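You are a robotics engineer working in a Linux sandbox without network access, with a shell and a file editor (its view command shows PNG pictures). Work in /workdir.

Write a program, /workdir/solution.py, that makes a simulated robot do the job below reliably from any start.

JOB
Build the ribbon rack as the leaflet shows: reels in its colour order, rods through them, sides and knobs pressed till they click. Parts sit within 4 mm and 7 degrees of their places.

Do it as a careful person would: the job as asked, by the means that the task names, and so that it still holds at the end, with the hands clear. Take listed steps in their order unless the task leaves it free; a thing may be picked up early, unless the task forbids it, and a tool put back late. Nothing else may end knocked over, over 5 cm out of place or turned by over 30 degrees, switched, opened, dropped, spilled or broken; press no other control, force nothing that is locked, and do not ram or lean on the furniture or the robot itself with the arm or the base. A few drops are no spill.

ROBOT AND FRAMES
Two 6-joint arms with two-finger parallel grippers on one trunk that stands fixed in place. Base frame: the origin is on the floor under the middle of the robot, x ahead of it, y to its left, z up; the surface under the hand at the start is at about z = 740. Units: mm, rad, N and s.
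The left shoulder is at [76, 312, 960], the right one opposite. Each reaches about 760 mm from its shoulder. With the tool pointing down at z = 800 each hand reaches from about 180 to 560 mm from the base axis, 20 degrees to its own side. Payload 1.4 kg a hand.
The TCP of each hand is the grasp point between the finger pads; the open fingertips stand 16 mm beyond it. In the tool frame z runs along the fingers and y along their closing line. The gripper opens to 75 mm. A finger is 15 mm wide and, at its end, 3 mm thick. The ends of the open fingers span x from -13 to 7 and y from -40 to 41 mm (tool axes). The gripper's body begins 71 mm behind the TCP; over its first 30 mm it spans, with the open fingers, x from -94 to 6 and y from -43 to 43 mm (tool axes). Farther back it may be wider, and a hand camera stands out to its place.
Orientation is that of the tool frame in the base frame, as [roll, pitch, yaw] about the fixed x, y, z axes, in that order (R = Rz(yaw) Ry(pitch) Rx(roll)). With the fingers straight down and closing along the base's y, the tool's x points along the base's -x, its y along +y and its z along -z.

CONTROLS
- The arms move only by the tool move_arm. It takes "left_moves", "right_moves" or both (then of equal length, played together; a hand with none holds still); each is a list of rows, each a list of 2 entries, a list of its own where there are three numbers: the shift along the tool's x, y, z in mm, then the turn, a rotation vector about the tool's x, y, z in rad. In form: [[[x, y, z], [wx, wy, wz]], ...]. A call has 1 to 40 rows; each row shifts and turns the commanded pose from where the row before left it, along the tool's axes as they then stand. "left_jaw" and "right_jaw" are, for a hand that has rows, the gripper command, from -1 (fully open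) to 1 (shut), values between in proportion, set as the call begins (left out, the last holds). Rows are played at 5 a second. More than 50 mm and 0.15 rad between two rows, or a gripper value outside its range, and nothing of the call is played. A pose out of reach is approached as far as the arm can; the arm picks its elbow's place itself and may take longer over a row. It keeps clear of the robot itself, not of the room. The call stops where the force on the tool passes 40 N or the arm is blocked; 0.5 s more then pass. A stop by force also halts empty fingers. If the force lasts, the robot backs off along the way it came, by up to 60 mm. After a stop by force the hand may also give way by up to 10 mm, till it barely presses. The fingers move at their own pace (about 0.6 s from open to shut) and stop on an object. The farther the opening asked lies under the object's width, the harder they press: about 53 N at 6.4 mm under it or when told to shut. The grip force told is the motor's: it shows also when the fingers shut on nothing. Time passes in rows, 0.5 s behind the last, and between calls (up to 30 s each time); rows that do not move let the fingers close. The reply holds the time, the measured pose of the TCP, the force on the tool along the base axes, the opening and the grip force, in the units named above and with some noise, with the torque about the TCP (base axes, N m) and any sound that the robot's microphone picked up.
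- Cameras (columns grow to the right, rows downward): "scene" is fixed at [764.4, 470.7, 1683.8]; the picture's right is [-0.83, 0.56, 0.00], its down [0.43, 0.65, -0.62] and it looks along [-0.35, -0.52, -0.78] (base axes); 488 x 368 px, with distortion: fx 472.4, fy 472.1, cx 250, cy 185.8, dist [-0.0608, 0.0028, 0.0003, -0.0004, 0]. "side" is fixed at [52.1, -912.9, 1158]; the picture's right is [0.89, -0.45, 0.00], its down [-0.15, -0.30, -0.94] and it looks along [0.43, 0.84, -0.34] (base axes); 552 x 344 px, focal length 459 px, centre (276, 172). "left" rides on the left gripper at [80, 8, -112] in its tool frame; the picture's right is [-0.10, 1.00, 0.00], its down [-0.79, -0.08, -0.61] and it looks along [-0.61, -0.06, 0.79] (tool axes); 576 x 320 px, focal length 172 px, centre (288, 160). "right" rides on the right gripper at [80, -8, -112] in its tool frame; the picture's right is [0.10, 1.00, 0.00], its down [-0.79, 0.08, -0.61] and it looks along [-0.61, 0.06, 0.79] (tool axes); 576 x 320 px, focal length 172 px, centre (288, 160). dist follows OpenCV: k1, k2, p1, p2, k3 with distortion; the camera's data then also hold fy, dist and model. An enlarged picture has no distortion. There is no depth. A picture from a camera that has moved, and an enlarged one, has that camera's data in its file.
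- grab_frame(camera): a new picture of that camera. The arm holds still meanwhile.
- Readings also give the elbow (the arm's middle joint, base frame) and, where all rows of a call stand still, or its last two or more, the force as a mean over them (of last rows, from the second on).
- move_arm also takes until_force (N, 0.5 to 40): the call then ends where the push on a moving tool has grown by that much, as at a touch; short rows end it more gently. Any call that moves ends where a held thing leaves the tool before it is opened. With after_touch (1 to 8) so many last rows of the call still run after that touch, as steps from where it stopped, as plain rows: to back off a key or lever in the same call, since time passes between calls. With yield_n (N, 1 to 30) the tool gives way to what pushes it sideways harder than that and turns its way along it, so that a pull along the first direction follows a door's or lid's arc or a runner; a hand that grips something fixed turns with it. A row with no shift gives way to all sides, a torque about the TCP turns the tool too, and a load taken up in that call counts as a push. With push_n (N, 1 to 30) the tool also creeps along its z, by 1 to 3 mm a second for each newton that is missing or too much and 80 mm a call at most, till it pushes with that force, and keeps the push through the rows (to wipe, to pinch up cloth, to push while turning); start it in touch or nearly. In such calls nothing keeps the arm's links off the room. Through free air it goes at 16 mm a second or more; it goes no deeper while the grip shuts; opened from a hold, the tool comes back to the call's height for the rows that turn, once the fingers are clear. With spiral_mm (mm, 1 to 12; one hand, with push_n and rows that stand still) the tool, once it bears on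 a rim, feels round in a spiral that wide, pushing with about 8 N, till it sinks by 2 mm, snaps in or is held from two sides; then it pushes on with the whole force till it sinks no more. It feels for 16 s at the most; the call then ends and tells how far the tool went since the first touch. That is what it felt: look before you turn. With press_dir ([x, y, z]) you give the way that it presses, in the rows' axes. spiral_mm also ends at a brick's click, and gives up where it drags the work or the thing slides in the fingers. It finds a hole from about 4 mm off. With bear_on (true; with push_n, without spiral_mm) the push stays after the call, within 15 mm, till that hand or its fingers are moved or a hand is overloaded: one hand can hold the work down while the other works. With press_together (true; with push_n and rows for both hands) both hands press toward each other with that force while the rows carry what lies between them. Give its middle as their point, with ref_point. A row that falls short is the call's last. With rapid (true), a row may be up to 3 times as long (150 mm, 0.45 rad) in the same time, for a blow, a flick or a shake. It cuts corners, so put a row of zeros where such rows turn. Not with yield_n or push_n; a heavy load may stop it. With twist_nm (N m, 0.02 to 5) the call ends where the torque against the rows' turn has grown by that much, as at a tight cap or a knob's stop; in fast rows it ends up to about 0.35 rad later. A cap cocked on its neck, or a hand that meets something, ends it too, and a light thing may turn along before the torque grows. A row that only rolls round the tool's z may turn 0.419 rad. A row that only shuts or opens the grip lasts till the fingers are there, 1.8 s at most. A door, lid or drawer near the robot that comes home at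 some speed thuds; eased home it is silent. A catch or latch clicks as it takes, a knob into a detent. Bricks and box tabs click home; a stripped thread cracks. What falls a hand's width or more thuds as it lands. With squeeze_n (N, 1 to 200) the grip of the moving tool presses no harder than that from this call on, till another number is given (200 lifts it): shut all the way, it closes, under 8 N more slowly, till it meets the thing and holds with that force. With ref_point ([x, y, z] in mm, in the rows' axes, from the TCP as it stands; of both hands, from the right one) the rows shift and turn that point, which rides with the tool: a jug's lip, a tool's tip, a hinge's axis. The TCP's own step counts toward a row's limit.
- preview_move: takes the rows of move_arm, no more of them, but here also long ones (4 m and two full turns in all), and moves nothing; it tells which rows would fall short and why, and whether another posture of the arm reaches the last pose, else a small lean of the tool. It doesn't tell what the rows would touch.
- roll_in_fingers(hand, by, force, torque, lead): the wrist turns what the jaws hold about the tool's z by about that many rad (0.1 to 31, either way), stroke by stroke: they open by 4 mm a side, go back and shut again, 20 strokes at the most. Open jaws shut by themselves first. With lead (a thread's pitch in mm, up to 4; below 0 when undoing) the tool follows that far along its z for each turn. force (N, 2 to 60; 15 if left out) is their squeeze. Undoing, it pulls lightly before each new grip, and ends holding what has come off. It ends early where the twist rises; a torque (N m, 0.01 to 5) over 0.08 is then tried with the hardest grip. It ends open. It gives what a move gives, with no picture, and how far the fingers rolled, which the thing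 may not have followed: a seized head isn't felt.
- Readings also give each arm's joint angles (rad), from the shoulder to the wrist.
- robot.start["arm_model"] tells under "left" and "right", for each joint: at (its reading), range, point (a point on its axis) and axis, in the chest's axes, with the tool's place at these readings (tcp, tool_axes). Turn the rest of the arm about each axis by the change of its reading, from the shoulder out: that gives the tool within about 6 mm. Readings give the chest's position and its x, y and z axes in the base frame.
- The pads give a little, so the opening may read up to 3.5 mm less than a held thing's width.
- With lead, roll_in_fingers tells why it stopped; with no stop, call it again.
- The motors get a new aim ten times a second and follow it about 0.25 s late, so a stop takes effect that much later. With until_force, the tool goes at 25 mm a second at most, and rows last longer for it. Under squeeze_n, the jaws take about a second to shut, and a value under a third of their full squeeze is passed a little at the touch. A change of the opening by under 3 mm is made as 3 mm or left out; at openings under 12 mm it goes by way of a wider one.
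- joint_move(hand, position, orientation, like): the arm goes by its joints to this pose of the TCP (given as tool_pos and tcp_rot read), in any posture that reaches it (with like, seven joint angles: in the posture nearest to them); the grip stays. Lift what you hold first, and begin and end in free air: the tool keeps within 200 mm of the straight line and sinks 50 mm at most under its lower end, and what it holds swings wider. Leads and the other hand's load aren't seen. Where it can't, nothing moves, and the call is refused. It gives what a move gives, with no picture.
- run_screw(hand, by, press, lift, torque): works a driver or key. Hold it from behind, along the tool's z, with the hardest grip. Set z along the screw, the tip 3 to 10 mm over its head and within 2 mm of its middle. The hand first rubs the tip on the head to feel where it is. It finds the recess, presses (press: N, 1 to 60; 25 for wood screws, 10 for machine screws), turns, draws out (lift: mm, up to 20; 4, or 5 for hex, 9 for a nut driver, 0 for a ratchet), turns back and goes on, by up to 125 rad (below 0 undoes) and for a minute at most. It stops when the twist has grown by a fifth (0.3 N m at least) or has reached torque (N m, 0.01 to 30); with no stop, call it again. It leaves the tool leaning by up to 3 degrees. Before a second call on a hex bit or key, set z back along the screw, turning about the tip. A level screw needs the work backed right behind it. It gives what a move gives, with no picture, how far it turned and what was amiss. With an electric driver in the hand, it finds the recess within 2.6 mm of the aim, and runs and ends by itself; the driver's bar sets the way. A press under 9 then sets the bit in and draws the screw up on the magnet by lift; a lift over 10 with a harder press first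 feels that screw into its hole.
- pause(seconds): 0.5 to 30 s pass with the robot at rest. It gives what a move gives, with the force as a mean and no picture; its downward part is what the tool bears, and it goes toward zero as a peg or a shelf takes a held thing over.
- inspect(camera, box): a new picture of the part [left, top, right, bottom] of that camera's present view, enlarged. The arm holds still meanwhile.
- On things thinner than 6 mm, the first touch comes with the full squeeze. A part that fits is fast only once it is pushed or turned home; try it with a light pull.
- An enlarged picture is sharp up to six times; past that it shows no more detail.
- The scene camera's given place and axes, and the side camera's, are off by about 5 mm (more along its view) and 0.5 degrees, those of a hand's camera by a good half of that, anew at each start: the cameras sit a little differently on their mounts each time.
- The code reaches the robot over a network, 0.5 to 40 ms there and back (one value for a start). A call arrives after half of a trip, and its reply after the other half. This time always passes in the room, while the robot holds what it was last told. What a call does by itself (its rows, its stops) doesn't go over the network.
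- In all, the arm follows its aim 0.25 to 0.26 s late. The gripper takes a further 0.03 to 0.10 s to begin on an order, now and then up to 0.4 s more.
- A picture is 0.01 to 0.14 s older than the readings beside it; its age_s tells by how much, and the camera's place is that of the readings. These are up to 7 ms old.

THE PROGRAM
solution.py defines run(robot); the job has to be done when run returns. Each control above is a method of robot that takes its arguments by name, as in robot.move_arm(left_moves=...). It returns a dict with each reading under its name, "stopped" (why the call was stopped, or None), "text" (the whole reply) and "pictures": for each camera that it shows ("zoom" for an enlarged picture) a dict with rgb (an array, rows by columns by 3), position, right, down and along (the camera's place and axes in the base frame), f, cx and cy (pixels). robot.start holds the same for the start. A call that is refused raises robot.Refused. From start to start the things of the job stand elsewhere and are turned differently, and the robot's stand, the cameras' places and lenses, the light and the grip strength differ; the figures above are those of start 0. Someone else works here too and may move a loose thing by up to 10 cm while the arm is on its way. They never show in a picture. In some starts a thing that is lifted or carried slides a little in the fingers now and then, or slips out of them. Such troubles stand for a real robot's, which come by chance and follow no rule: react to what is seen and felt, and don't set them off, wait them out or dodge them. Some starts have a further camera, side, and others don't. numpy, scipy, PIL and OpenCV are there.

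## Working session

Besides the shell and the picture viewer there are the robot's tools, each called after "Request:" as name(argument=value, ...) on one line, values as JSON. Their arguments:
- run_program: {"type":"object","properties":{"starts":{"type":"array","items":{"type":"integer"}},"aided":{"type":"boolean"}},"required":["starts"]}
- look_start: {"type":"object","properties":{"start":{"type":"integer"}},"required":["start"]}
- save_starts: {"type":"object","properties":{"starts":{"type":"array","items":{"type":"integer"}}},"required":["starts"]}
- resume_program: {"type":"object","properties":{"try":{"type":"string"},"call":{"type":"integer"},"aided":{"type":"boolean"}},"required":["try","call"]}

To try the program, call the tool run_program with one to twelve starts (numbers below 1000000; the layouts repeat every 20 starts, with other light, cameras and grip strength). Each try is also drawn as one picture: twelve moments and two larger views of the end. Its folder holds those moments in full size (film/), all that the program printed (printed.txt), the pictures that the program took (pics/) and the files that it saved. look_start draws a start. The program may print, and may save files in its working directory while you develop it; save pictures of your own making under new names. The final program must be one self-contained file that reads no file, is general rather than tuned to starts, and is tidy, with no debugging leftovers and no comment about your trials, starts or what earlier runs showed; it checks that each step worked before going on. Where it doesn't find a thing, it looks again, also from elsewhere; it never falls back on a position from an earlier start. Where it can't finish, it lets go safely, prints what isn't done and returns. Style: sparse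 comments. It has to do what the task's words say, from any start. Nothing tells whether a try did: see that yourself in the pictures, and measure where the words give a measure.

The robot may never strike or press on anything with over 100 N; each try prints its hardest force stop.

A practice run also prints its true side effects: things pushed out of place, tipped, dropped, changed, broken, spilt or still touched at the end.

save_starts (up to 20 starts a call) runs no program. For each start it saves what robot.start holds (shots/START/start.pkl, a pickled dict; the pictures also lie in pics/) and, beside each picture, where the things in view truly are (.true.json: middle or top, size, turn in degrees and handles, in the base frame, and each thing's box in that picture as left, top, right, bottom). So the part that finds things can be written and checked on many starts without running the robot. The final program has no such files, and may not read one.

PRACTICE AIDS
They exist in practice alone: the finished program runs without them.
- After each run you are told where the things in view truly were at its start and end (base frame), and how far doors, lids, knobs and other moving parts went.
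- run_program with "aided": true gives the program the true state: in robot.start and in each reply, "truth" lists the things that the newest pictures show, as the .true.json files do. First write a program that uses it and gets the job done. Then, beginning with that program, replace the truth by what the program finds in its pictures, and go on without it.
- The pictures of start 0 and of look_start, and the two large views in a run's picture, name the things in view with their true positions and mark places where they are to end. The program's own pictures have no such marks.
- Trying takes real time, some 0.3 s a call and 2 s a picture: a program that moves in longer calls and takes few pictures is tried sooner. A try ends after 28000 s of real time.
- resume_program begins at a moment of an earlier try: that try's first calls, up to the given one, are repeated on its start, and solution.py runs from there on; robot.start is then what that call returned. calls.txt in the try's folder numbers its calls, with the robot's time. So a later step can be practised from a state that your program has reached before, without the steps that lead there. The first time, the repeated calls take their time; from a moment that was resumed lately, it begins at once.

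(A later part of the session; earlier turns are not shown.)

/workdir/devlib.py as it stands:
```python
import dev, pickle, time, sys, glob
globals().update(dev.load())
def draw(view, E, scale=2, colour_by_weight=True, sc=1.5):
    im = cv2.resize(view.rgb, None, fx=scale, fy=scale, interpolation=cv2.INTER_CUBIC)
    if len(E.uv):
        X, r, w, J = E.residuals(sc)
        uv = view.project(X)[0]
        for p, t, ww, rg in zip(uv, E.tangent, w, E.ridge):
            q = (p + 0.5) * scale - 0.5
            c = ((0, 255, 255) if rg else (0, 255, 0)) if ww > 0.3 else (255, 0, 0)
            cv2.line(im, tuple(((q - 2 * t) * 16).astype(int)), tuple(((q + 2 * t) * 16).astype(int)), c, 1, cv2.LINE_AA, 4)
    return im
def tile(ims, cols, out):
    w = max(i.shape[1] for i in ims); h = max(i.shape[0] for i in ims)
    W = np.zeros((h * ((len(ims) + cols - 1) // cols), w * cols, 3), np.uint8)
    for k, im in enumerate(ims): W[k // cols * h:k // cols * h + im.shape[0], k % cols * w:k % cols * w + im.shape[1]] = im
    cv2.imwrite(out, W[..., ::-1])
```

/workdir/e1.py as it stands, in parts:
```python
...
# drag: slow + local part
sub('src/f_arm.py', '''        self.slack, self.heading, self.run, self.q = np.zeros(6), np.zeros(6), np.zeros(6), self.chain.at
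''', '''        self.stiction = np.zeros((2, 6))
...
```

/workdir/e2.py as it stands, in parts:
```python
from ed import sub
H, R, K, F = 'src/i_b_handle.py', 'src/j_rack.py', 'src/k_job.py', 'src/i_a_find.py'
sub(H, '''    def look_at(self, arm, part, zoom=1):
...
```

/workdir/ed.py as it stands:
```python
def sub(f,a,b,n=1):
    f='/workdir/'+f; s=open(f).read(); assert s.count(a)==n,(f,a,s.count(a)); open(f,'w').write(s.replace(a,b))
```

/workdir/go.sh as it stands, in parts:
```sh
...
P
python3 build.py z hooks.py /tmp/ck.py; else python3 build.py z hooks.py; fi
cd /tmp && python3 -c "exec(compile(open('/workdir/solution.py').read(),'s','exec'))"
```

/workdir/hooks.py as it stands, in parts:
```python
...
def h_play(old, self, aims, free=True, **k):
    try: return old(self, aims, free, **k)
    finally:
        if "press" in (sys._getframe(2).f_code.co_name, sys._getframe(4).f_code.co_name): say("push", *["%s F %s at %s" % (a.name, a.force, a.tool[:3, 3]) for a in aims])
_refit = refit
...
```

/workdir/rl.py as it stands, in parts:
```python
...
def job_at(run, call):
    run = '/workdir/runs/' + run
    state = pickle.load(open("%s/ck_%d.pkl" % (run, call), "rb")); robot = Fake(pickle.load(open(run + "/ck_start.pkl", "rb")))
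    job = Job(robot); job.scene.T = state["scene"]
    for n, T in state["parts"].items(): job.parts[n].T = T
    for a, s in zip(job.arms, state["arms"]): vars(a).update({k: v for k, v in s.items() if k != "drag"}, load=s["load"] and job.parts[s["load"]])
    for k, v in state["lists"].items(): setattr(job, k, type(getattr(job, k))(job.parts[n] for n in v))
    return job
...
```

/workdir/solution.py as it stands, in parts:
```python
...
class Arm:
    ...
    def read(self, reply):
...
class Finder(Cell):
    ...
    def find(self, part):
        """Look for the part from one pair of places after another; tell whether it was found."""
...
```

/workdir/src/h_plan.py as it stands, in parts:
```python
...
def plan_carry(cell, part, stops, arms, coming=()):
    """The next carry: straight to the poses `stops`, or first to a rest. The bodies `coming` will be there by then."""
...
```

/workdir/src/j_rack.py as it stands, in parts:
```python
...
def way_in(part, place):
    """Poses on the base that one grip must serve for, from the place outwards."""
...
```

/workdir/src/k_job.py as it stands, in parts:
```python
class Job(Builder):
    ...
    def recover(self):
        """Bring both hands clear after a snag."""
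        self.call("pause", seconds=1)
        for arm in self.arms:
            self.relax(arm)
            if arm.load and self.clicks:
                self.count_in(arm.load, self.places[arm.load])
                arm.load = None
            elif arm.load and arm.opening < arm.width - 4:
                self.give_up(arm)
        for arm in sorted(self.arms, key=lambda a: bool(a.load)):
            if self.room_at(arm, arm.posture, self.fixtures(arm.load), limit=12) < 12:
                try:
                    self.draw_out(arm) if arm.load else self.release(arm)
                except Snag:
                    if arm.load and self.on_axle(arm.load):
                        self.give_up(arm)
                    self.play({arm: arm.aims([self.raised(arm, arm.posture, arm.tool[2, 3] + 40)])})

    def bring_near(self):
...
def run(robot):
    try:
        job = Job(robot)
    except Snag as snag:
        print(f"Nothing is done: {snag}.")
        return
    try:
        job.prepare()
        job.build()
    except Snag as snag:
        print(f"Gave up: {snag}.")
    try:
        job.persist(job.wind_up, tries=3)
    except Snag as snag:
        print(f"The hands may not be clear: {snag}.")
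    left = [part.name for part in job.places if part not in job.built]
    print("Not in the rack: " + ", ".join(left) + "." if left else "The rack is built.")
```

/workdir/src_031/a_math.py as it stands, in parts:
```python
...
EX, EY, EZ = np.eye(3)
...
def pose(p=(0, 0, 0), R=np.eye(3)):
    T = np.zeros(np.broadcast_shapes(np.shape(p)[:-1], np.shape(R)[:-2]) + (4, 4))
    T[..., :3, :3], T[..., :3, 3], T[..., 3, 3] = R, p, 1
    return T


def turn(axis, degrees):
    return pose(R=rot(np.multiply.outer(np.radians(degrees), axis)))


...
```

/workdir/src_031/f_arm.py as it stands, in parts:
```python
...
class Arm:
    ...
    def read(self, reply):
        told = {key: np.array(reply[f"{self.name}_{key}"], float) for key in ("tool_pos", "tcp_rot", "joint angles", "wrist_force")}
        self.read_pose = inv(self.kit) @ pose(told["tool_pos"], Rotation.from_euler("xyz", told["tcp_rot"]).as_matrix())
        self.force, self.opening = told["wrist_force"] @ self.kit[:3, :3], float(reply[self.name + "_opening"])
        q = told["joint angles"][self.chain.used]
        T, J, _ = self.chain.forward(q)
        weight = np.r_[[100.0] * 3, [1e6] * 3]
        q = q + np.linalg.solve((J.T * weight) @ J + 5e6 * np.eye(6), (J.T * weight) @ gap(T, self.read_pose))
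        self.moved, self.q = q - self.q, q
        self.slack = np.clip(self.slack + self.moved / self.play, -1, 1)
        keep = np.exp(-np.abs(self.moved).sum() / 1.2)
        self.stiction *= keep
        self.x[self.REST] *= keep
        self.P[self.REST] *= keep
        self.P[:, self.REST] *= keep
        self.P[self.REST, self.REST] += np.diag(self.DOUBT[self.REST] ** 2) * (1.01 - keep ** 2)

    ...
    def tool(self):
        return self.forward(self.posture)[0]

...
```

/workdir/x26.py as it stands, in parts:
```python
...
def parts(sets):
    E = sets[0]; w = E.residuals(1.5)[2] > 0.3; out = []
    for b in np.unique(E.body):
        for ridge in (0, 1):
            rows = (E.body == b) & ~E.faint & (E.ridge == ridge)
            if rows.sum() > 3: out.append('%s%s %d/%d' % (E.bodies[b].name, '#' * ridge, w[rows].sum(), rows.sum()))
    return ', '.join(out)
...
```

```bash
cd /workdir; export OMP_NUM_THREADS=1 OPENBLAS_NUM_THREADS=1; cat > x34.py <<'E'
from rl import *
job = job_at('032_start85', 542); part = job.parts['right knob']
for n in (1, 2, 3, 4):
    job.tries[part] = n; t = time.time()
    try: k = plan_carry(job, part, job.base.T @ way_in(part, job.places[part]), job.arms[1:]); print(n, k.cost, k.arm.name, k.tool[:3, 2], k.tool[:3, 1], k.rest[:3, 3], time.time() - t)
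    except Snag as e: print(n, e, time.time() - t)
job = job_at('032_start91', 463); part = job.parts['right rod']
part.T = pose((148.4, 106.2, 8.1)) @ turn(EZ, -33.9) @ turn(EX, -2.7) @ pose(-part.middle); print(part.centre, part.at)
for flip in (0, 1):
  if flip: part.T = pose((148.4, 106.2, 8.1)) @ turn(EZ, 180-33.9) @ turn(EX, 2.7) @ pose(-part.middle)
  job.tries[part] = 2; t = time.time()
  try: k = plan_carry(job, part, job.base.T @ way_in(part, job.places[part]), job.arms); print(n, k.cost, k.arm.name, k.tool[:3, 2], k.tool[:3, 1], k.rest, time.time() - t)
  except Snag as e: print(n, e, time.time() - t)
E
python3 x34.py & (time python3 t24.py 2>&1 | tail -15); wait
```

```text
left knob True 10
rail True 11
pink reel True 12
purple reel True 13
blue reel True 14
teal reel True 16
red reel True 17
orange reel True 18
yellow reel True 19
green reel True 21
left side True 21
right side True 22
shed [ 18.9 240.0  12.6] 26
shed [ 19.0 320.0  35.6] 28
shed [-80.0 280.0  16.9] 30
1 4.583931350402149 right [ 0.3  0.1 -0.9] [-0.2  1.0  0.0] [  0.0 152.9  10.9] 56.25564646720886
2 4.583931350402149 right [ 0.3  0.1 -0.9] [-0.2  1.0  0.0] [  0.0 152.9  10.9] 59.13383913040161
3 10.355838071954803 right [ 0.3  0.1 -0.9] [-0.2  1.0  0.0] [  0.0 152.9  10.9] 61.17763137817383
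4 7.985760349194753 right [ 0.3  0.1 -0.9] [-0.2  1.0  0.0] [  0.0 152.9  10.9] 61.07931852340698
[148.4 106.2   8.1] [185.2 160.9   5.0]
4 8.766173532910102 left [ 0.1 -0.1 -1.0] [-0.8  0.5 -0.2] [[  1.0   0.0   0.0 115.0]
 [  0.0   1.0  -0.0 356.1]
 [  0.0   0.0   1.0  10.7]
 [  0.0   0.0   0.0   1.0]] 5.15846586227417
4 8.77271611987417 left [ 0.1 -0.1 -1.0] [-0.8  0.5 -0.2] [[  1.0   0.0   0.0 115.0]
 [  0.0   1.0  -0.0 356.1]
 [  0.0   0.0   1.0  10.7]
 [  0.0   0.0   0.0   1.0]] 5.01845383644104
real	0m30.798s
user	0m30.586s
sys	0m0.082s
```

```bash
cd /workdir; python3 - <<'E'
from ed import sub
sub('src/k_job.py', '''            except Snag:
                self.snagged = True
                if n == tries - 1:
                    raise
''', '''            except Snag as snag:
                self.snagged = True
                if n == tries - 1:
                    raise
                print(f"Trying again: {snag}.")
''')
E
python3 build.py z; rm -rf src_032; cp -r src src_032; head -14 solution.py; grep -n "#" solution.py; awk 'length > 150' solution.py | cut -c1-100; python3 - <<'E'
import ast, re
s = open('/workdir/solution.py').read(); t = ast.parse(s)
names = [n.name for n in ast.walk(t) if isinstance(n, (ast.FunctionDef, ast.ClassDef))] + [x.id for n in t.body if isinstance(n, ast.Assign) for tt in n.targets for x in ast.walk(tt) if isinstance(x, ast.Name)] + [a.asname or a.name for n in t.body if isinstance(n, (ast.Import, ast.ImportFrom)) for a in n.names]
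print([n for n in set(names) if len(re.findall(r'\b%s\b' % n, s)) < 2])
attrs = set(re.findall(r'self\.(\w+)', s)); print([a for a in attrs if len(re.findall(r'\b%s\b' % a, s)) < 2])
print(re.findall(r'truth|open\(|pickle|debug', s))
E
cat src/e_chain.py
```

```text
import contextlib
import copy
import itertools
from collections import Counter, namedtuple

import cv2
import numpy as np
from scipy.spatial import ConvexHull
from scipy.spatial.transform import Rotation

EX, EY, EZ = np.eye(3)
RANDOM = np.random.default_rng(0)


202:# The kit's drawing. Its frame lies on the mat, under the middle of the rack; the label faces -x.
1049:    # Seeing
1116:    # Moving
1425:    if cell.tries[part] > 2:  # favour other grasps than those that failed
1433:            toll = 15 if part.kind == "reel" and tuple(T[:2, 3]) not in CRADLES.values() else 3  # a reel may roll on the mat
1448:    for leeway in range(min(cell.tries[part], 4) + 1):  # at a pinch, any grasp, with ever less room
['set_side', 'set_reel', 'set_knob', 'set_rod', 'set_rail']
['force']
[]
class Chain:
    """An arm's kinematics, for one posture or a stack of them."""

    def __init__(self, model, chest):
        self.used = [i for i, a in enumerate(model["axis"]) if norm(a) > 0.5]
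        self.at, self.range = (np.array(model[k], float)[self.used] for k in ("at", "range"))
        self.axis = unit(np.array(model["axis"], float)[self.used] @ chest[:3, :3].T)
        self.point = apply(chest, np.array(model["point"], float)[self.used])
        self.cross = np.cross(np.eye(3), self.axis[:, None])
        R = Rotation.from_matrix(np.array(model["tool_axes"], float).T).as_matrix()
        self.tool = chest @ pose(model["tcp"], R)

    def forward(self, q):
        """The tool's pose, its Jacobian and the joints' places."""
        a = (q - self.at)[..., None, None]
        turns = np.eye(3) + np.sin(a) * self.cross + (1 - np.cos(a)) * (self.cross @ self.cross)
        R, p = np.eye(3), np.zeros(3)
        axes, points = np.zeros((2,) + q.shape + (3,))
        for i in range(6):
            axes[..., i, :], points[..., i, :] = R @ self.axis[i], R @ self.point[i] + p
            R = R @ turns[..., i, :, :]
            p = points[..., i, :] - R @ self.point[i]
        T = pose(p, R) @ self.tool
        J = np.concatenate([np.cross(axes, T[..., None, :3, 3] - points), axes], -1)
        return T, J.swapaxes(-1, -2), points

    def bent(self, T):
        """A half-bent posture that faces T."""
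        a, b = self.point[3] - self.point[0], T[..., :3, 3] - self.point[0]
        bearing = np.arctan2(a[0] * b[..., 1] - a[1] * b[..., 0], a[0] * b[..., 0] + a[1] * b[..., 1])
        q = np.zeros(bearing.shape + (6,)) + (0, 0.7, 1.5, 0.6, np.pi / 2, 0)
        q[..., 0] = self.at[0] + bearing * self.axis[0, 2]
        return q

    def inverse(self, T, q=None):
        """Joint angles for T, from the posture q on, and whether they reach it."""
        q = self.bent(T) if q is None else np.broadcast_to(q, T.shape[:-2] + (6,))
        scale = np.array([1, 1, 1, 250, 250, 250.0])
        for _ in range(25):
            now, J, _ = self.forward(q)
            e, Jt = gap(now, T) * scale, J.swapaxes(-1, -2) * scale
            miss = np.linalg.norm(e, axis=-1)
            if miss.max() < 0.02:
                break
            damping = (1 + 20 * miss)[..., None, None] * np.eye(6)
            step = np.linalg.solve(Jt @ Jt.swapaxes(-1, -2) + damping, Jt @ e[..., None])[..., 0]
            q = np.clip(q + step / np.maximum(1, np.abs(step).max(-1, keepdims=True) / 0.6), *self.range.T)
        return q, miss < 0.5

    def weight(self, q):
        """Roughly the torque of the arm's own weight on each joint."""
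        T, J, points = self.forward(q)
        hand = T[..., :3, 3] - 130 * T[..., :3, 2] - 44 * T[..., :3, 0]
        torque = np.zeros(q.shape)
        for last, mass, at in ((2, 1.4, points[..., 1:3, :].mean(-2)), (3, 1.0, points[..., 2:4, :].mean(-2)),
                               (4, 0.5, points[..., 3, :]), (6, 1.0, hand)):
            torque[..., :last] -= 0.0098 * mass * np.cross(J[..., 3:, :].swapaxes(-1, -2), at[..., None, :] - points)[..., :last, 2]
        return torque
```

```bash
cd /workdir; python3 - <<'E'
from ed import sub
sub('src/f_arm.py', '''"joint angles", "wrist_force")}''', '''"joint angles")}''')
sub('src/f_arm.py', '''        self.force, self.opening = told["wrist_force"] @ self.kit[:3, :3], float(reply[self.name + "_opening"])''', '''        self.opening = float(reply[self.name + "_opening"])''')
sub('hooks.py', '(a.name, a.force, a.tool[:3, 3])', '(a.name, N["reply"][a.name + "_wrist_force"], a.tool[:3, 3])')
E
python3 build.py z; rm -rf src_032; cp -r src src_032; export OMP_NUM_THREADS=1; python3 t24.py 2>&1 | tail -4; ls shots; tail -22 solution.py
```

```text
right side True 25
shed [ 18.9 240.0  12.6] 29
shed [ 19.0 320.0  35.6] 31
shed [-80.0 280.0  16.9] 33
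0
1
10
11
12
13
14
15
16
17
18
19
2
3
4
5
6
61
7
72
77
8
80
82
84
85
88
89
9
91
93
98
                self.put_down(arm)
        for arm in self.arms:
            self.park(arm)


def run(robot):
    try:
        job = Job(robot)
    except Snag as snag:
        print(f"Nothing is done: {snag}.")
        return
    try:
        job.prepare()
        job.build()
    except Snag as snag:
        print(f"Gave up: {snag}.")
    try:
        job.persist(job.wind_up, tries=3)
    except Snag as snag:
        print(f"The hands may not be clear: {snag}.")
    left = [part.name for part in job.places if part not in job.built]
    print("Not in the rack: " + ", ".join(left) + "." if left else "The rack is built.")
```

Request:
run_program(starts=[100,102,104,106,107,108,111,113,114,117,118,119], aided=false)

```text
start 100: the program ran to its end; ended at 1047 s after 619 calls; force stops 0; side effects: none; picture: runs/033_start100/film.png
truly, at the start (base frame, mm): rod middle [433.0, 165.0, 769.0], turned -90.0 degrees; rod middle [433.0, -445.0, 769.0], turned -90.0 degrees; red ribbon reel middle [513.0, -305.0, 777.0], turned 180.0 degrees; orange ribbon reel middle [353.0, 25.0, 777.0], turned 180.0 degrees; yellow ribbon reel middle [513.0, 95.0, 777.0], turned 180.0 degrees; green ribbon reel middle [353.0, -375.0, 777.0], turned 180.0 degrees; teal ribbon reel middle [513.0, 25.0, 777.0], turned 180.0 degrees; blue ribbon reel middle [513.0, -375.0, 777.0], turned 180.0 degrees; purple ribbon reel middle [353.0, -305.0, 777.0], turned 180.0 degrees; pink ribbon reel middle [353.0, 95.0, 777.0], turned 180.0 degrees; top rail middle [543.0, -140.0, 764.0], turned -90.0 degrees; rack side middle [433.0, 235.0, 798.0], turned -90.0 degrees; rod knob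 middle [433.0, 60.0, 761.0], turned 0.0 degrees; rack side middle [433.0, -515.0, 798.0], turned -90.0 degrees; rod knob middle [433.0, -340.0, 761.0], turned 0.0 degrees; rack base middle [394.0, -140.0, 763.0], turned -90.0 degrees
truly, at the end (base frame, mm): rod middle [444.0, -140.0, 794.0], turned -180.0 degrees; rod middle [354.0, -140.0, 794.0], turned -180.0 degrees; red ribbon reel middle [354.0, -101.0, 795.0], turned 0.0 degrees; orange ribbon reel middle [353.0, -128.0, 796.0], turned 180.0 degrees; yellow ribbon reel middle [353.0, -156.0, 796.0], turned -179.0 degrees; green ribbon reel middle [353.0, -181.0, 796.0], turned 0.0 degrees; teal ribbon reel middle [444.0, -101.0, 796.0], turned 180.0 degrees; blue ribbon reel middle [443.0, -128.0, 796.0], turned -180.0 degrees; purple ribbon reel middle [443.0, -155.0, 796.0], turned -180.0 degrees; pink ribbon reel middle [443.0, -181.0, 796.0], turned -180.0 degrees; top rail middle [399.0, -142.0, 846.0], turned 90.0 degrees; rack side middle [398.0, -80.0, 803.0], turned -90.0 degrees; rod knob middle [444.0, -220.0, 794.0], turned 0.0 degrees; rack side middle [399.0, -202.0, 803.0], turned -90.0 degrees; rod knob middle [354.0, -219.0, 794.0], turned 0.0 degrees; rack base middle [395.0, -141.0, 763.0], turned -90.0 degrees
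The rack is built.

start 102: the program ran to its end; ended at 973 s after 600 calls; force stops 0; side effects: none; picture: runs/033_start102/film.png
truly, at the start (base frame, mm): rod middle [383.0, 115.0, 769.0], turned -90.0 degrees; rod middle [383.0, -495.0, 769.0], turned -90.0 degrees; red ribbon reel middle [463.0, -355.0, 777.0], turned 180.0 degrees; orange ribbon reel middle [303.0, -25.0, 777.0], turned 180.0 degrees; yellow ribbon reel middle [463.0, 45.0, 777.0], turned 180.0 degrees; green ribbon reel middle [303.0, -425.0, 777.0], turned 180.0 degrees; teal ribbon reel middle [463.0, -25.0, 777.0], turned 180.0 degrees; blue ribbon reel middle [463.0, -425.0, 777.0], turned 180.0 degrees; purple ribbon reel middle [303.0, -355.0, 777.0], turned 180.0 degrees; pink ribbon reel middle [303.0, 45.0, 777.0], turned 180.0 degrees; top rail middle [493.0, -190.0, 764.0], turned -90.0 degrees; rack side middle [383.0, 185.0, 798.0], turned -90.0 degrees; rod knob middle [383.0, 10.0, 761.0], turned 0.0 degrees; rack side middle [383.0, -565.0, 798.0], turned -90.0 degrees; rod knob middle [383.0, -390.0, 761.0], turned 0.0 degrees; rack base middle [344.0, -190.0, 763.0], turned -90.0 degrees
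truly, at the end (base frame, mm): rod middle [393.0, -192.0, 794.0], turned -180.0 degrees; rod middle [303.0, -191.0, 794.0], turned 180.0 degrees; red ribbon reel middle [303.0, -154.0, 796.0], turned 179.0 degrees; orange ribbon reel middle [303.0, -179.0, 796.0], turned -2.0 degrees; yellow ribbon reel middle [303.0, -205.0, 796.0], turned 0.0 degrees; green ribbon reel middle [304.0, -232.0, 796.0], turned 180.0 degrees; teal ribbon reel middle [393.0, -154.0, 796.0], turned -180.0 degrees; blue ribbon reel middle [394.0, -179.0, 796.0], turned 0.0 degrees; purple ribbon reel middle [394.0, -206.0, 795.0], turned 0.0 degrees; pink ribbon reel middle [393.0, -232.0, 796.0], turned -180.0 degrees; top rail middle [349.0, -193.0, 846.0], turned -90.0 degrees; rack side middle [348.0, -132.0, 803.0], turned -90.0 degrees; rod knob middle [394.0, -271.0, 794.0], turned 0.0 degrees; rack side middle [348.0, -254.0, 803.0], turned -90.0 degrees; rod knob middle [303.0, -270.0, 794.0], turned 0.0 degrees; rack base middle [345.0, -193.0, 763.0], turned -90.0 degrees
The rack is built.

start 104: the program ran to its end; ended at 1088 s after 649 calls; force stops 0; side effects: none; picture: runs/033_start104/film.png
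truly, at the start (base frame, mm): rod middle [483.0, 215.0, 769.0], turned -90.0 degrees; rod middle [483.0, -395.0, 769.0], turned -90.0 degrees; red ribbon reel middle [563.0, -255.0, 777.0], turned 180.0 degrees; orange ribbon reel middle [403.0, 75.0, 777.0], turned 180.0 degrees; yellow ribbon reel middle [563.0, 145.0, 777.0], turned 180.0 degrees; green ribbon reel middle [403.0, -325.0, 777.0], turned 180.0 degrees; teal ribbon reel middle [563.0, 75.0, 777.0], turned 180.0 degrees; blue ribbon reel middle [563.0, -325.0, 777.0], turned 180.0 degrees; purple ribbon reel middle [403.0, -255.0, 777.0], turned 180.0 degrees; pink ribbon reel middle [403.0, 145.0, 777.0], turned 180.0 degrees; top rail middle [601.0, -143.0, 763.0], turned 80.0 degrees; rack side middle [483.0, 285.0, 798.0], turned -90.0 degrees; rod knob middle [483.0, 110.0, 761.0], turned 0.0 degrees; rack side middle [483.0, -465.0, 798.0], turned -90.0 degrees; rod knob middle [483.0, -290.0, 761.0], turned 0.0 degrees; rack base middle [444.0, -90.0, 763.0], turned -90.0 degrees
truly, at the end (base frame, mm): rod middle [494.0, -90.0, 794.0], turned -180.0 degrees; rod middle [404.0, -90.0, 794.0], turned -180.0 degrees; red ribbon reel middle [404.0, -52.0, 795.0], turned -2.0 degrees; orange ribbon reel middle [405.0, -79.0, 795.0], turned 0.0 degrees; yellow ribbon reel middle [404.0, -106.0, 796.0], turned 0.0 degrees; green ribbon reel middle [404.0, -132.0, 796.0], turned 0.0 degrees; teal ribbon reel middle [493.0, -51.0, 796.0], turned 0.0 degrees; blue ribbon reel middle [494.0, -78.0, 796.0], turned -3.0 degrees; purple ribbon reel middle [493.0, -104.0, 796.0], turned 0.0 degrees; pink ribbon reel middle [494.0, -132.0, 796.0], turned 1.0 degrees; top rail middle [449.0, -92.0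, 846.0], turned -90.0 degrees; rack side middle [449.0, -31.0, 803.0], turned -90.0 degrees; rod knob middle [494.0, -169.0, 794.0], turned 0.0 degrees; rack side middle [449.0, -153.0, 803.0], turned -90.0 degrees; rod knob middle [404.0, -170.0, 794.0], turned 0.0 degrees; rack base middle [445.0, -92.0, 763.0], turned -90.0 degrees
Trying again: the right hand cannot get there.
Trying again: the right hand cannot get there.
The rack is built.

start 106: the program ran to its end; ended at 1020 s after 623 calls; force stops 0; side effects: none; picture: runs/033_start106/film.png
truly, at the start (base frame, mm): rod middle [483.0, 215.0, 769.0], turned -90.0 degrees; rod middle [483.0, -395.0, 769.0], turned -90.0 degrees; red ribbon reel middle [563.0, -255.0, 777.0], turned 180.0 degrees; orange ribbon reel middle [403.0, 75.0, 777.0], turned 180.0 degrees; yellow ribbon reel middle [563.0, 145.0, 777.0], turned 180.0 degrees; green ribbon reel middle [403.0, -325.0, 777.0], turned 180.0 degrees; teal ribbon reel middle [563.0, 75.0, 777.0], turned 180.0 degrees; blue ribbon reel middle [563.0, -325.0, 777.0], turned 180.0 degrees; purple ribbon reel middle [403.0, -255.0, 777.0], turned 180.0 degrees; pink ribbon reel middle [403.0, 145.0, 777.0], turned 180.0 degrees; top rail middle [313.0, -249.0, 746.0], turned -83.0 degrees; rack side middle [483.0, 285.0, 798.0], turned -90.0 degrees; rod knob middle [483.0, 110.0, 761.0], turned 0.0 degrees; rack side middle [483.0, -465.0, 798.0], turned -90.0 degrees; rod knob middle [483.0, -290.0, 761.0], turned 0.0 degrees; rack base middle [444.0, -90.0, 763.0], turned -90.0 degrees
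truly, at the end (base frame, mm): rod middle [493.0, -90.0, 794.0], turned -179.0 degrees; rod middle [403.0, -90.0, 794.0], turned -180.0 degrees; red ribbon reel middle [402.0, -53.0, 796.0], turned 0.0 degrees; orange ribbon reel middle [404.0, -79.0, 796.0], turned 180.0 degrees; yellow ribbon reel middle [402.0, -106.0, 796.0], turned 0.0 degrees; green ribbon reel middle [404.0, -131.0, 795.0], turned 0.0 degrees; teal ribbon reel middle [492.0, -50.0, 795.0], turned -180.0 degrees; blue ribbon reel middle [494.0, -77.0, 796.0], turned -180.0 degrees; purple ribbon reel middle [493.0, -103.0, 796.0], turned -180.0 degrees; pink ribbon reel middle [493.0, -131.0, 796.0], turned -180.0 degrees; top rail middle [447.0, -92.0, 846.0], turned 90.0 degrees; rack side middle [448.0, -30.0, 803.0], turned -90.0 degrees; rod knob middle [494.0, -169.0, 794.0], turned 1.0 degrees; rack side middle [448.0, -152.0, 803.0], turned -90.0 degrees; rod knob middle [404.0, -169.0, 794.0], turned 0.0 degrees; rack base middle [444.0, -91.0, 763.0], turned -90.0 degrees
The rack is built.

start 107: the program ran to its end; ended at 968 s after 575 calls; force stops 0; side effects: none; picture: runs/033_start107/film.png
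truly, at the start (base frame, mm): rod middle [383.0, 215.0, 769.0], turned -90.0 degrees; rod middle [383.0, -395.0, 769.0], turned -90.0 degrees; red ribbon reel middle [463.0, -255.0, 777.0], turned 180.0 degrees; orange ribbon reel middle [303.0, 75.0, 777.0], turned 180.0 degrees; yellow ribbon reel middle [463.0, 145.0, 777.0], turned 180.0 degrees; green ribbon reel middle [303.0, -325.0, 777.0], turned 180.0 degrees; teal ribbon reel middle [463.0, 75.0, 777.0], turned 180.0 degrees; blue ribbon reel middle [463.0, -325.0, 777.0], turned 180.0 degrees; purple ribbon reel middle [303.0, -255.0, 777.0], turned 180.0 degrees; pink ribbon reel middle [303.0, 145.0, 777.0], turned 180.0 degrees; top rail middle [493.0, -90.0, 764.0], turned -90.0 degrees; rack side middle [383.0, 285.0, 798.0], turned -90.0 degrees; rod knob middle [383.0, 110.0, 761.0], turned 0.0 degrees; rack side middle [383.0, -465.0, 798.0], turned -90.0 degrees; rod knob middle [383.0, -290.0, 761.0], turned 0.0 degrees; rack base middle [344.0, -90.0, 763.0], turned -90.0 degrees
truly, at the end (base frame, mm): rod middle [395.0, -91.0, 794.0], turned 179.0 degrees; rod middle [305.0, -90.0, 794.0], turned 180.0 degrees; red ribbon reel middle [305.0, -53.0, 796.0], turned 0.0 degrees; orange ribbon reel middle [305.0, -78.0, 796.0], turned 180.0 degrees; yellow ribbon reel middle [305.0, -105.0, 796.0], turned 0.0 degrees; green ribbon reel middle [304.0, -132.0, 796.0], turned 0.0 degrees; teal ribbon reel middle [395.0, -51.0, 796.0], turned 0.0 degrees; blue ribbon reel middle [394.0, -79.0, 796.0], turned 0.0 degrees; purple ribbon reel middle [394.0, -104.0, 796.0], turned 0.0 degrees; pink ribbon reel middle [394.0, -132.0, 796.0], turned 0.0 degrees; top rail middle [350.0, -92.0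, 846.0], turned 90.0 degrees; rack side middle [350.0, -31.0, 803.0], turned -90.0 degrees; rod knob middle [394.0, -170.0, 794.0], turned 0.0 degrees; rack side middle [349.0, -153.0, 803.0], turned -90.0 degrees; rod knob middle [305.0, -169.0, 794.0], turned 0.0 degrees; rack base middle [346.0, -92.0, 763.0], turned -90.0 degrees
The rack is built.

start 108: the program ran to its end; ended at 1019 s after 601 calls; force stops 0; side effects: none; picture: runs/033_start108/film.png
truly, at the start (base frame, mm): rod middle [483.0, 165.0, 769.0], turned -90.0 degrees; rod middle [483.0, -445.0, 769.0], turned -90.0 degrees; red ribbon reel middle [563.0, -305.0, 777.0], turned 180.0 degrees; orange ribbon reel middle [403.0, 25.0, 777.0], turned 180.0 degrees; yellow ribbon reel middle [563.0, 95.0, 777.0], turned 180.0 degrees; green ribbon reel middle [403.0, -375.0, 777.0], turned 180.0 degrees; teal ribbon reel middle [563.0, 25.0, 777.0], turned 180.0 degrees; blue ribbon reel middle [563.0, -375.0, 777.0], turned 180.0 degrees; purple ribbon reel middle [403.0, -305.0, 777.0], turned 180.0 degrees; pink ribbon reel middle [403.0, 95.0, 777.0], turned 180.0 degrees; top rail middle [593.0, -140.0, 764.0], turned -90.0 degrees; rack side middle [483.0, 235.0, 798.0], turned -90.0 degrees; rod knob middle [483.0, 60.0, 761.0], turned 0.0 degrees; rack side middle [483.0, -515.0, 798.0], turned -90.0 degrees; rod knob middle [483.0, -340.0, 761.0], turned 0.0 degrees; rack base middle [444.0, -140.0, 763.0], turned -90.0 degrees
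truly, at the end (base frame, mm): rod middle [494.0, -140.0, 794.0], turned 180.0 degrees; rod middle [404.0, -139.0, 794.0], turned -180.0 degrees; red ribbon reel middle [403.0, -102.0, 796.0], turned 0.0 degrees; orange ribbon reel middle [404.0, -128.0, 796.0], turned -180.0 degrees; yellow ribbon reel middle [403.0, -154.0, 795.0], turned 0.0 degrees; green ribbon reel middle [403.0, -180.0, 796.0], turned 0.0 degrees; teal ribbon reel middle [493.0, -100.0, 795.0], turned -180.0 degrees; blue ribbon reel middle [494.0, -127.0, 796.0], turned -180.0 degrees; purple ribbon reel middle [494.0, -153.0, 796.0], turned -180.0 degrees; pink ribbon reel middle [494.0, -180.0, 796.0], turned 180.0 degrees; top rail middle [449.0, -141.0, 846.0], turned -90.0 degrees; rack side middle [448.0, -80.0, 803.0], turned -90.0 degrees; rod knob middle [493.0, -219.0, 794.0], turned 0.0 degrees; rack side middle [448.0, -202.0, 803.0], turned -90.0 degrees; rod knob middle [404.0, -219.0, 794.0], turned 0.0 degrees; rack base middle [445.0, -141.0, 763.0], turned -90.0 degrees
The rack is built.

start 111: the program ran to its end; ended at 991 s after 607 calls; force stops 0; side effects: none; picture: runs/033_start111/film.png
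truly, at the start (base frame, mm): rod middle [383.0, 165.0, 769.0], turned -90.0 degrees; rod middle [383.0, -445.0, 769.0], turned -90.0 degrees; red ribbon reel middle [463.0, -305.0, 777.0], turned 180.0 degrees; orange ribbon reel middle [303.0, 25.0, 777.0], turned 180.0 degrees; yellow ribbon reel middle [463.0, 95.0, 777.0], turned 180.0 degrees; green ribbon reel middle [303.0, -375.0, 777.0], turned 180.0 degrees; teal ribbon reel middle [463.0, 25.0, 777.0], turned 180.0 degrees; blue ribbon reel middle [463.0, -375.0, 777.0], turned 180.0 degrees; purple ribbon reel middle [303.0, -305.0, 777.0], turned 180.0 degrees; pink ribbon reel middle [303.0, 95.0, 777.0], turned 180.0 degrees; top rail middle [493.0, -140.0, 764.0], turned -90.0 degrees; rack side middle [383.0, 235.0, 798.0], turned -90.0 degrees; rod knob middle [383.0, 60.0, 761.0], turned 0.0 degrees; rack side middle [383.0, -515.0, 798.0], turned -90.0 degrees; rod knob middle [383.0, -340.0, 761.0], turned 0.0 degrees; rack base middle [344.0, -140.0, 763.0], turned -90.0 degrees
truly, at the end (base frame, mm): rod middle [393.0, -140.0, 794.0], turned -180.0 degrees; rod middle [304.0, -140.0, 794.0], turned -180.0 degrees; red ribbon reel middle [303.0, -103.0, 796.0], turned -180.0 degrees; orange ribbon reel middle [303.0, -128.0, 795.0], turned -180.0 degrees; yellow ribbon reel middle [303.0, -156.0, 796.0], turned -180.0 degrees; green ribbon reel middle [303.0, -181.0, 796.0], turned -180.0 degrees; teal ribbon reel middle [394.0, -101.0, 796.0], turned -180.0 degrees; blue ribbon reel middle [394.0, -127.0, 796.0], turned -180.0 degrees; purple ribbon reel middle [393.0, -154.0, 796.0], turned -180.0 degrees; pink ribbon reel middle [393.0, -181.0, 796.0], turned 180.0 degrees;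 top rail middle [349.0, -142.0, 846.0], turned 90.0 degrees; rack side middle [348.0, -80.0, 803.0], turned -90.0 degrees; rod knob middle [394.0, -219.0, 794.0], turned 1.0 degrees; rack side middle [349.0, -202.0, 803.0], turned -90.0 degrees; rod knob middle [304.0, -219.0, 794.0], turned 0.0 degrees; rack base middle [345.0, -141.0, 763.0], turned -90.0 degrees
The rack is built.

start 113: the program ran to its end; ended at 1016 s after 636 calls; force stops 0; side effects: none; picture: runs/033_start113/film.png
truly, at the start (base frame, mm): rod middle [433.0, 165.0, 769.0], turned -90.0 degrees; rod middle [433.0, -445.0, 769.0], turned -90.0 degrees; red ribbon reel middle [513.0, -305.0, 777.0], turned 180.0 degrees; orange ribbon reel middle [353.0, 25.0, 777.0], turned 180.0 degrees; yellow ribbon reel middle [513.0, 95.0, 777.0], turned 180.0 degrees; green ribbon reel middle [353.0, -375.0, 777.0], turned 180.0 degrees; teal ribbon reel middle [513.0, 25.0, 777.0], turned 180.0 degrees; blue ribbon reel middle [513.0, -375.0, 777.0], turned 180.0 degrees; purple ribbon reel middle [353.0, -305.0, 777.0], turned 180.0 degrees; pink ribbon reel middle [353.0, 95.0, 777.0], turned 180.0 degrees; top rail middle [537.0, -188.0, 764.0], turned 111.0 degrees; rack side middle [433.0, 235.0, 798.0], turned -90.0 degrees; rod knob middle [433.0, 60.0, 761.0], turned 0.0 degrees; rack side middle [433.0, -515.0, 798.0], turned -90.0 degrees; rod knob middle [433.0, -340.0, 761.0], turned 0.0 degrees; rack base middle [394.0, -140.0, 763.0], turned -90.0 degrees
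truly, at the end (base frame, mm): rod middle [442.0, -139.0, 794.0], turned -179.0 degrees; rod middle [352.0, -140.0, 794.0], turned -179.0 degrees; red ribbon reel middle [353.0, -102.0, 796.0], turned -180.0 degrees; orange ribbon reel middle [352.0, -128.0, 796.0], turned -180.0 degrees; yellow ribbon reel middle [352.0, -154.0, 795.0], turned -180.0 degrees; green ribbon reel middle [352.0, -181.0, 795.0], turned -180.0 degrees; teal ribbon reel middle [441.0, -101.0, 796.0], turned 0.0 degrees; blue ribbon reel middle [443.0, -128.0, 796.0], turned -179.0 degrees; purple ribbon reel middle [443.0, -155.0, 796.0], turned -179.0 degrees; pink ribbon reel middle [443.0, -181.0, 796.0], turned -179.0 degrees; top rail middle [397.0, -142.0, 846.0], turned 91.0 degrees; rack side middle [397.0, -80.0, 803.0], turned -90.0 degrees; rod knob middle [443.0, -219.0, 794.0], turned 1.0 degrees; rack side middle [398.0, -202.0, 803.0], turned -89.0 degrees; rod knob middle [353.0, -219.0, 794.0], turned 1.0 degrees; rack base middle [394.0, -141.0, 763.0], turned -90.0 degrees
The rack is built.

start 114: the program ran to its end; ended at 1017 s after 609 calls; force stops 0; side effects: none; picture: runs/033_start114/film.png
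truly, at the start (base frame, mm): rod middle [383.0, 115.0, 769.0], turned -90.0 degrees; rod middle [383.0, -495.0, 769.0], turned -90.0 degrees; red ribbon reel middle [463.0, -355.0, 777.0], turned 180.0 degrees; orange ribbon reel middle [303.0, -25.0, 777.0], turned 180.0 degrees; yellow ribbon reel middle [463.0, 45.0, 777.0], turned 180.0 degrees; green ribbon reel middle [303.0, -425.0, 777.0], turned 180.0 degrees; teal ribbon reel middle [463.0, -25.0, 777.0], turned 180.0 degrees; blue ribbon reel middle [463.0, -425.0, 777.0], turned 180.0 degrees; purple ribbon reel middle [303.0, -355.0, 777.0], turned 180.0 degrees; pink ribbon reel middle [303.0, 45.0, 777.0], turned 180.0 degrees; top rail middle [480.0, -213.0, 764.0], turned -88.0 degrees; rack side middle [383.0, 185.0, 798.0], turned -90.0 degrees; rod knob middle [383.0, 10.0, 761.0], turned 0.0 degrees; rack side middle [383.0, -565.0, 798.0], turned -90.0 degrees; rod knob middle [383.0, -390.0, 761.0], turned 0.0 degrees; rack base middle [344.0, -190.0, 763.0], turned -90.0 degrees
truly, at the end (base frame, mm): rod middle [394.0, -190.0, 794.0], turned -179.0 degrees; rod middle [303.0, -191.0, 794.0], turned -179.0 degrees; red ribbon reel middle [303.0, -151.0, 796.0], turned 0.0 degrees; orange ribbon reel middle [303.0, -180.0, 796.0], turned 179.0 degrees; yellow ribbon reel middle [304.0, -206.0, 796.0], turned 180.0 degrees; green ribbon reel middle [303.0, -233.0, 795.0], turned -180.0 degrees; teal ribbon reel middle [393.0, -153.0, 796.0], turned 180.0 degrees; blue ribbon reel middle [394.0, -179.0, 796.0], turned -180.0 degrees; purple ribbon reel middle [394.0, -206.0, 796.0], turned -180.0 degrees; pink ribbon reel middle [393.0, -232.0, 796.0], turned 180.0 degrees; top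 rail middle [348.0, -192.0, 846.0], turned 90.0 degrees; rack side middle [348.0, -131.0, 803.0], turned -90.0 degrees; rod knob middle [394.0, -270.0, 794.0], turned 1.0 degrees; rack side middle [349.0, -253.0, 803.0], turned -89.0 degrees; rod knob middle [304.0, -270.0, 794.0], turned -180.0 degrees; rack base middle [345.0, -192.0, 763.0], turned -90.0 degrees
Trying again: the rail is not where it was.
The rack is built.

start 117: the program ran to its end; ended at 1118 s after 681 calls; force stops 0; side effects: none; picture: runs/033_start117/film.png
truly, at the start (base frame, mm): rod middle [533.0, 165.0, 769.0], turned -90.0 degrees; rod middle [533.0, -445.0, 769.0], turned -90.0 degrees; red ribbon reel middle [613.0, -305.0, 777.0], turned 180.0 degrees; orange ribbon reel middle [453.0, 25.0, 777.0], turned 180.0 degrees; yellow ribbon reel middle [613.0, 95.0, 777.0], turned 180.0 degrees; green ribbon reel middle [453.0, -375.0, 777.0], turned 180.0 degrees; teal ribbon reel middle [613.0, 25.0, 777.0], turned 180.0 degrees; blue ribbon reel middle [613.0, -375.0, 777.0], turned 180.0 degrees; purple ribbon reel middle [453.0, -305.0, 777.0], turned 180.0 degrees; pink ribbon reel middle [453.0, 95.0, 777.0], turned 180.0 degrees; top rail middle [643.0, -140.0, 764.0], turned -90.0 degrees; rack side middle [533.0, 235.0, 798.0], turned -90.0 degrees; rod knob middle [533.0, 60.0, 761.0], turned 0.0 degrees; rack side middle [533.0, -515.0, 798.0], turned -90.0 degrees; rod knob middle [533.0, -340.0, 761.0], turned 0.0 degrees; rack base middle [494.0, -140.0, 763.0], turned -90.0 degrees
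truly, at the end (base frame, mm): rod middle [543.0, -140.0, 794.0], turned -179.0 degrees; rod middle [454.0, -140.0, 794.0], turned -180.0 degrees; red ribbon reel middle [452.0, -101.0, 795.0], turned -180.0 degrees; orange ribbon reel middle [453.0, -129.0, 796.0], turned 0.0 degrees; yellow ribbon reel middle [454.0, -154.0, 795.0], turned 0.0 degrees; green ribbon reel middle [454.0, -182.0, 795.0], turned 0.0 degrees; teal ribbon reel middle [543.0, -101.0, 796.0], turned -180.0 degrees; blue ribbon reel middle [544.0, -128.0, 795.0], turned 0.0 degrees; purple ribbon reel middle [543.0, -154.0, 796.0], turned 180.0 degrees; pink ribbon reel middle [544.0, -182.0, 796.0], turned -179.0 degrees; top rail middle [498.0, -141.0, 846.0], turned -90.0 degrees; rack side middle [498.0, -80.0, 803.0], turned -90.0 degrees; rod knob middle [543.0, -219.0, 794.0], turned 1.0 degrees; rack side middle [498.0, -202.0, 803.0], turned -89.0 degrees; rod knob middle [454.0, -219.0, 794.0], turned 0.0 degrees; rack base middle [494.0, -141.0, 763.0], turned -90.0 degrees
The rack is built.

start 118: the program ran to its end; ended at 1055 s after 657 calls; force stops 0; side effects: none; picture: runs/033_start118/film.png
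truly, at the start (base frame, mm): rod middle [433.0, 265.0, 769.0], turned -90.0 degrees; rod middle [433.0, -345.0, 769.0], turned -90.0 degrees; red ribbon reel middle [513.0, -205.0, 777.0], turned 180.0 degrees; orange ribbon reel middle [353.0, 125.0, 777.0], turned 180.0 degrees; yellow ribbon reel middle [513.0, 195.0, 777.0], turned 180.0 degrees; green ribbon reel middle [353.0, -275.0, 777.0], turned 180.0 degrees; teal ribbon reel middle [513.0, 125.0, 777.0], turned 180.0 degrees; blue ribbon reel middle [513.0, -275.0, 777.0], turned 180.0 degrees; purple ribbon reel middle [353.0, -205.0, 777.0], turned 180.0 degrees; pink ribbon reel middle [353.0, 195.0, 777.0], turned 180.0 degrees; top rail middle [520.0, -75.0, 761.0], turned 101.0 degrees; rack side middle [433.0, 335.0, 798.0], turned -90.0 degrees; rod knob middle [433.0, 160.0, 761.0], turned 0.0 degrees; rack side middle [433.0, -415.0, 798.0], turned -90.0 degrees; rod knob middle [433.0, -240.0, 761.0], turned 0.0 degrees; rack base middle [394.0, -40.0, 763.0], turned -90.0 degrees
truly, at the end (base frame, mm): rod middle [445.0, -41.0, 794.0], turned 180.0 degrees; rod middle [354.0, -40.0, 794.0], turned 179.0 degrees; red ribbon reel middle [355.0, -2.0, 796.0], turned 0.0 degrees; orange ribbon reel middle [354.0, -29.0, 796.0], turned 0.0 degrees; yellow ribbon reel middle [354.0, -55.0, 796.0], turned 0.0 degrees; green ribbon reel middle [354.0, -82.0, 796.0], turned 0.0 degrees; teal ribbon reel middle [444.0, -1.0, 796.0], turned 0.0 degrees; blue ribbon reel middle [444.0, -28.0, 796.0], turned 0.0 degrees; purple ribbon reel middle [444.0, -55.0, 796.0], turned 0.0 degrees; pink ribbon reel middle [445.0, -82.0, 795.0], turned 0.0 degrees; top rail middle [399.0, -42.0, 846.0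], turned 90.0 degrees; rack side middle [399.0, 19.0, 803.0], turned -90.0 degrees; rod knob middle [444.0, -120.0, 794.0], turned 0.0 degrees; rack side middle [399.0, -103.0, 803.0], turned -90.0 degrees; rod knob middle [353.0, -119.0, 794.0], turned 0.0 degrees; pink tray middle [558.0, -595.0, 751.0], turned 0.0 degrees
Trying again: the red reel has shifted in the hand.
Trying again: the right hand cannot get there.
Trying again: the right hand cannot get there.
Trying again: the rail is not where it was.
The rack is built.

start 119: the program ran to its end; ended at 1066 s after 659 calls; force stops 0; side effects: none; picture: runs/033_start119/film.png
truly, at the start (base frame, mm): rod middle [483.0, 215.0, 769.0], turned -90.0 degrees; rod middle [483.0, -395.0, 769.0], turned -90.0 degrees; red ribbon reel middle [563.0, -255.0, 777.0], turned 180.0 degrees; orange ribbon reel middle [403.0, 75.0, 777.0], turned 180.0 degrees; yellow ribbon reel middle [563.0, 145.0, 777.0], turned 180.0 degrees; green ribbon reel middle [403.0, -325.0, 777.0], turned 180.0 degrees; teal ribbon reel middle [563.0, 75.0, 777.0], turned 180.0 degrees; blue ribbon reel middle [563.0, -325.0, 777.0], turned 180.0 degrees; purple ribbon reel middle [403.0, -255.0, 777.0], turned 180.0 degrees; pink ribbon reel middle [403.0, 145.0, 777.0], turned 180.0 degrees; top rail middle [593.0, -90.0, 764.0], turned -90.0 degrees; rack side middle [483.0, 285.0, 798.0], turned -90.0 degrees; rod knob middle [483.0, 110.0, 761.0], turned 0.0 degrees; rack side middle [483.0, -465.0, 798.0], turned -90.0 degrees; rod knob middle [483.0, -290.0, 761.0], turned 0.0 degrees; rack base middle [444.0, -90.0, 763.0], turned -90.0 degrees
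truly, at the end (base frame, mm): rod middle [494.0, -90.0, 794.0], turned 180.0 degrees; rod middle [404.0, -90.0, 794.0], turned -180.0 degrees; red ribbon reel middle [404.0, -51.0, 796.0], turned 0.0 degrees; orange ribbon reel middle [404.0, -79.0, 796.0], turned -180.0 degrees; yellow ribbon reel middle [404.0, -106.0, 796.0], turned 180.0 degrees; green ribbon reel middle [404.0, -132.0, 796.0], turned 180.0 degrees; teal ribbon reel middle [493.0, -52.0, 796.0], turned 0.0 degrees; blue ribbon reel middle [493.0, -78.0, 796.0], turned 7.0 degrees; purple ribbon reel middle [494.0, -104.0, 796.0], turned 180.0 degrees; pink ribbon reel middle [493.0, -130.0, 796.0], turned -180.0 degrees; top rail middle [449.0, -92.0, 846.0], turned -90.0 degrees; rack side middle [449.0, -31.0, 803.0], turned -90.0 degrees; rod knob middle [494.0, -170.0, 794.0], turned 0.0 degrees; rack side middle [448.0, -153.0, 803.0], turned -90.0 degrees; rod knob middle [404.0, -169.0, 794.0], turned 0.0 degrees
Trying again: the teal reel has shifted in the hand.
Trying again: the left side has shifted in the hand.
The rack is built.
```

```bash
cd /workdir; cmp solution.py runs/033_start100/solution.py && echo same; ls runs/033_start119 runs/033_start119/film; for d in runs/033_*; do echo "== $d"; cut -c1-160 $d/printed.txt; done
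```

```text
same
runs/033_start119:
calls.txt
film
film.png
pics
printed.txt
solution.py

runs/033_start119/film:
00_0s.png
01_41s.png
02_88s.png
03_144s.png
04_218s.png
05_319s.png
06_455s.png
07_522s.png
08_637s.png
09_774s.png
10_926s.png
11_1066s.png
== runs/033_start100
The rack is built.
== runs/033_start102
The rack is built.
== runs/033_start104
Trying again: the right hand cannot get there.
Trying again: the right hand cannot get there.
The rack is built.
== runs/033_start106
The rack is built.
== runs/033_start107
The rack is built.
== runs/033_start108
The rack is built.
== runs/033_start111
The rack is built.
== runs/033_start113
The rack is built.
== runs/033_start114
Trying again: the rail is not where it was.
The rack is built.
== runs/033_start117
The rack is built.
== runs/033_start118
Trying again: the red reel has shifted in the hand.
Trying again: the right hand cannot get there.
Trying again: the right hand cannot get there.
Trying again: the rail is not where it was.
The rack is built.
== runs/033_start119
Trying again: the teal reel has shifted in the hand.
Trying again: the left side has shifted in the hand.
The rack is built.
```

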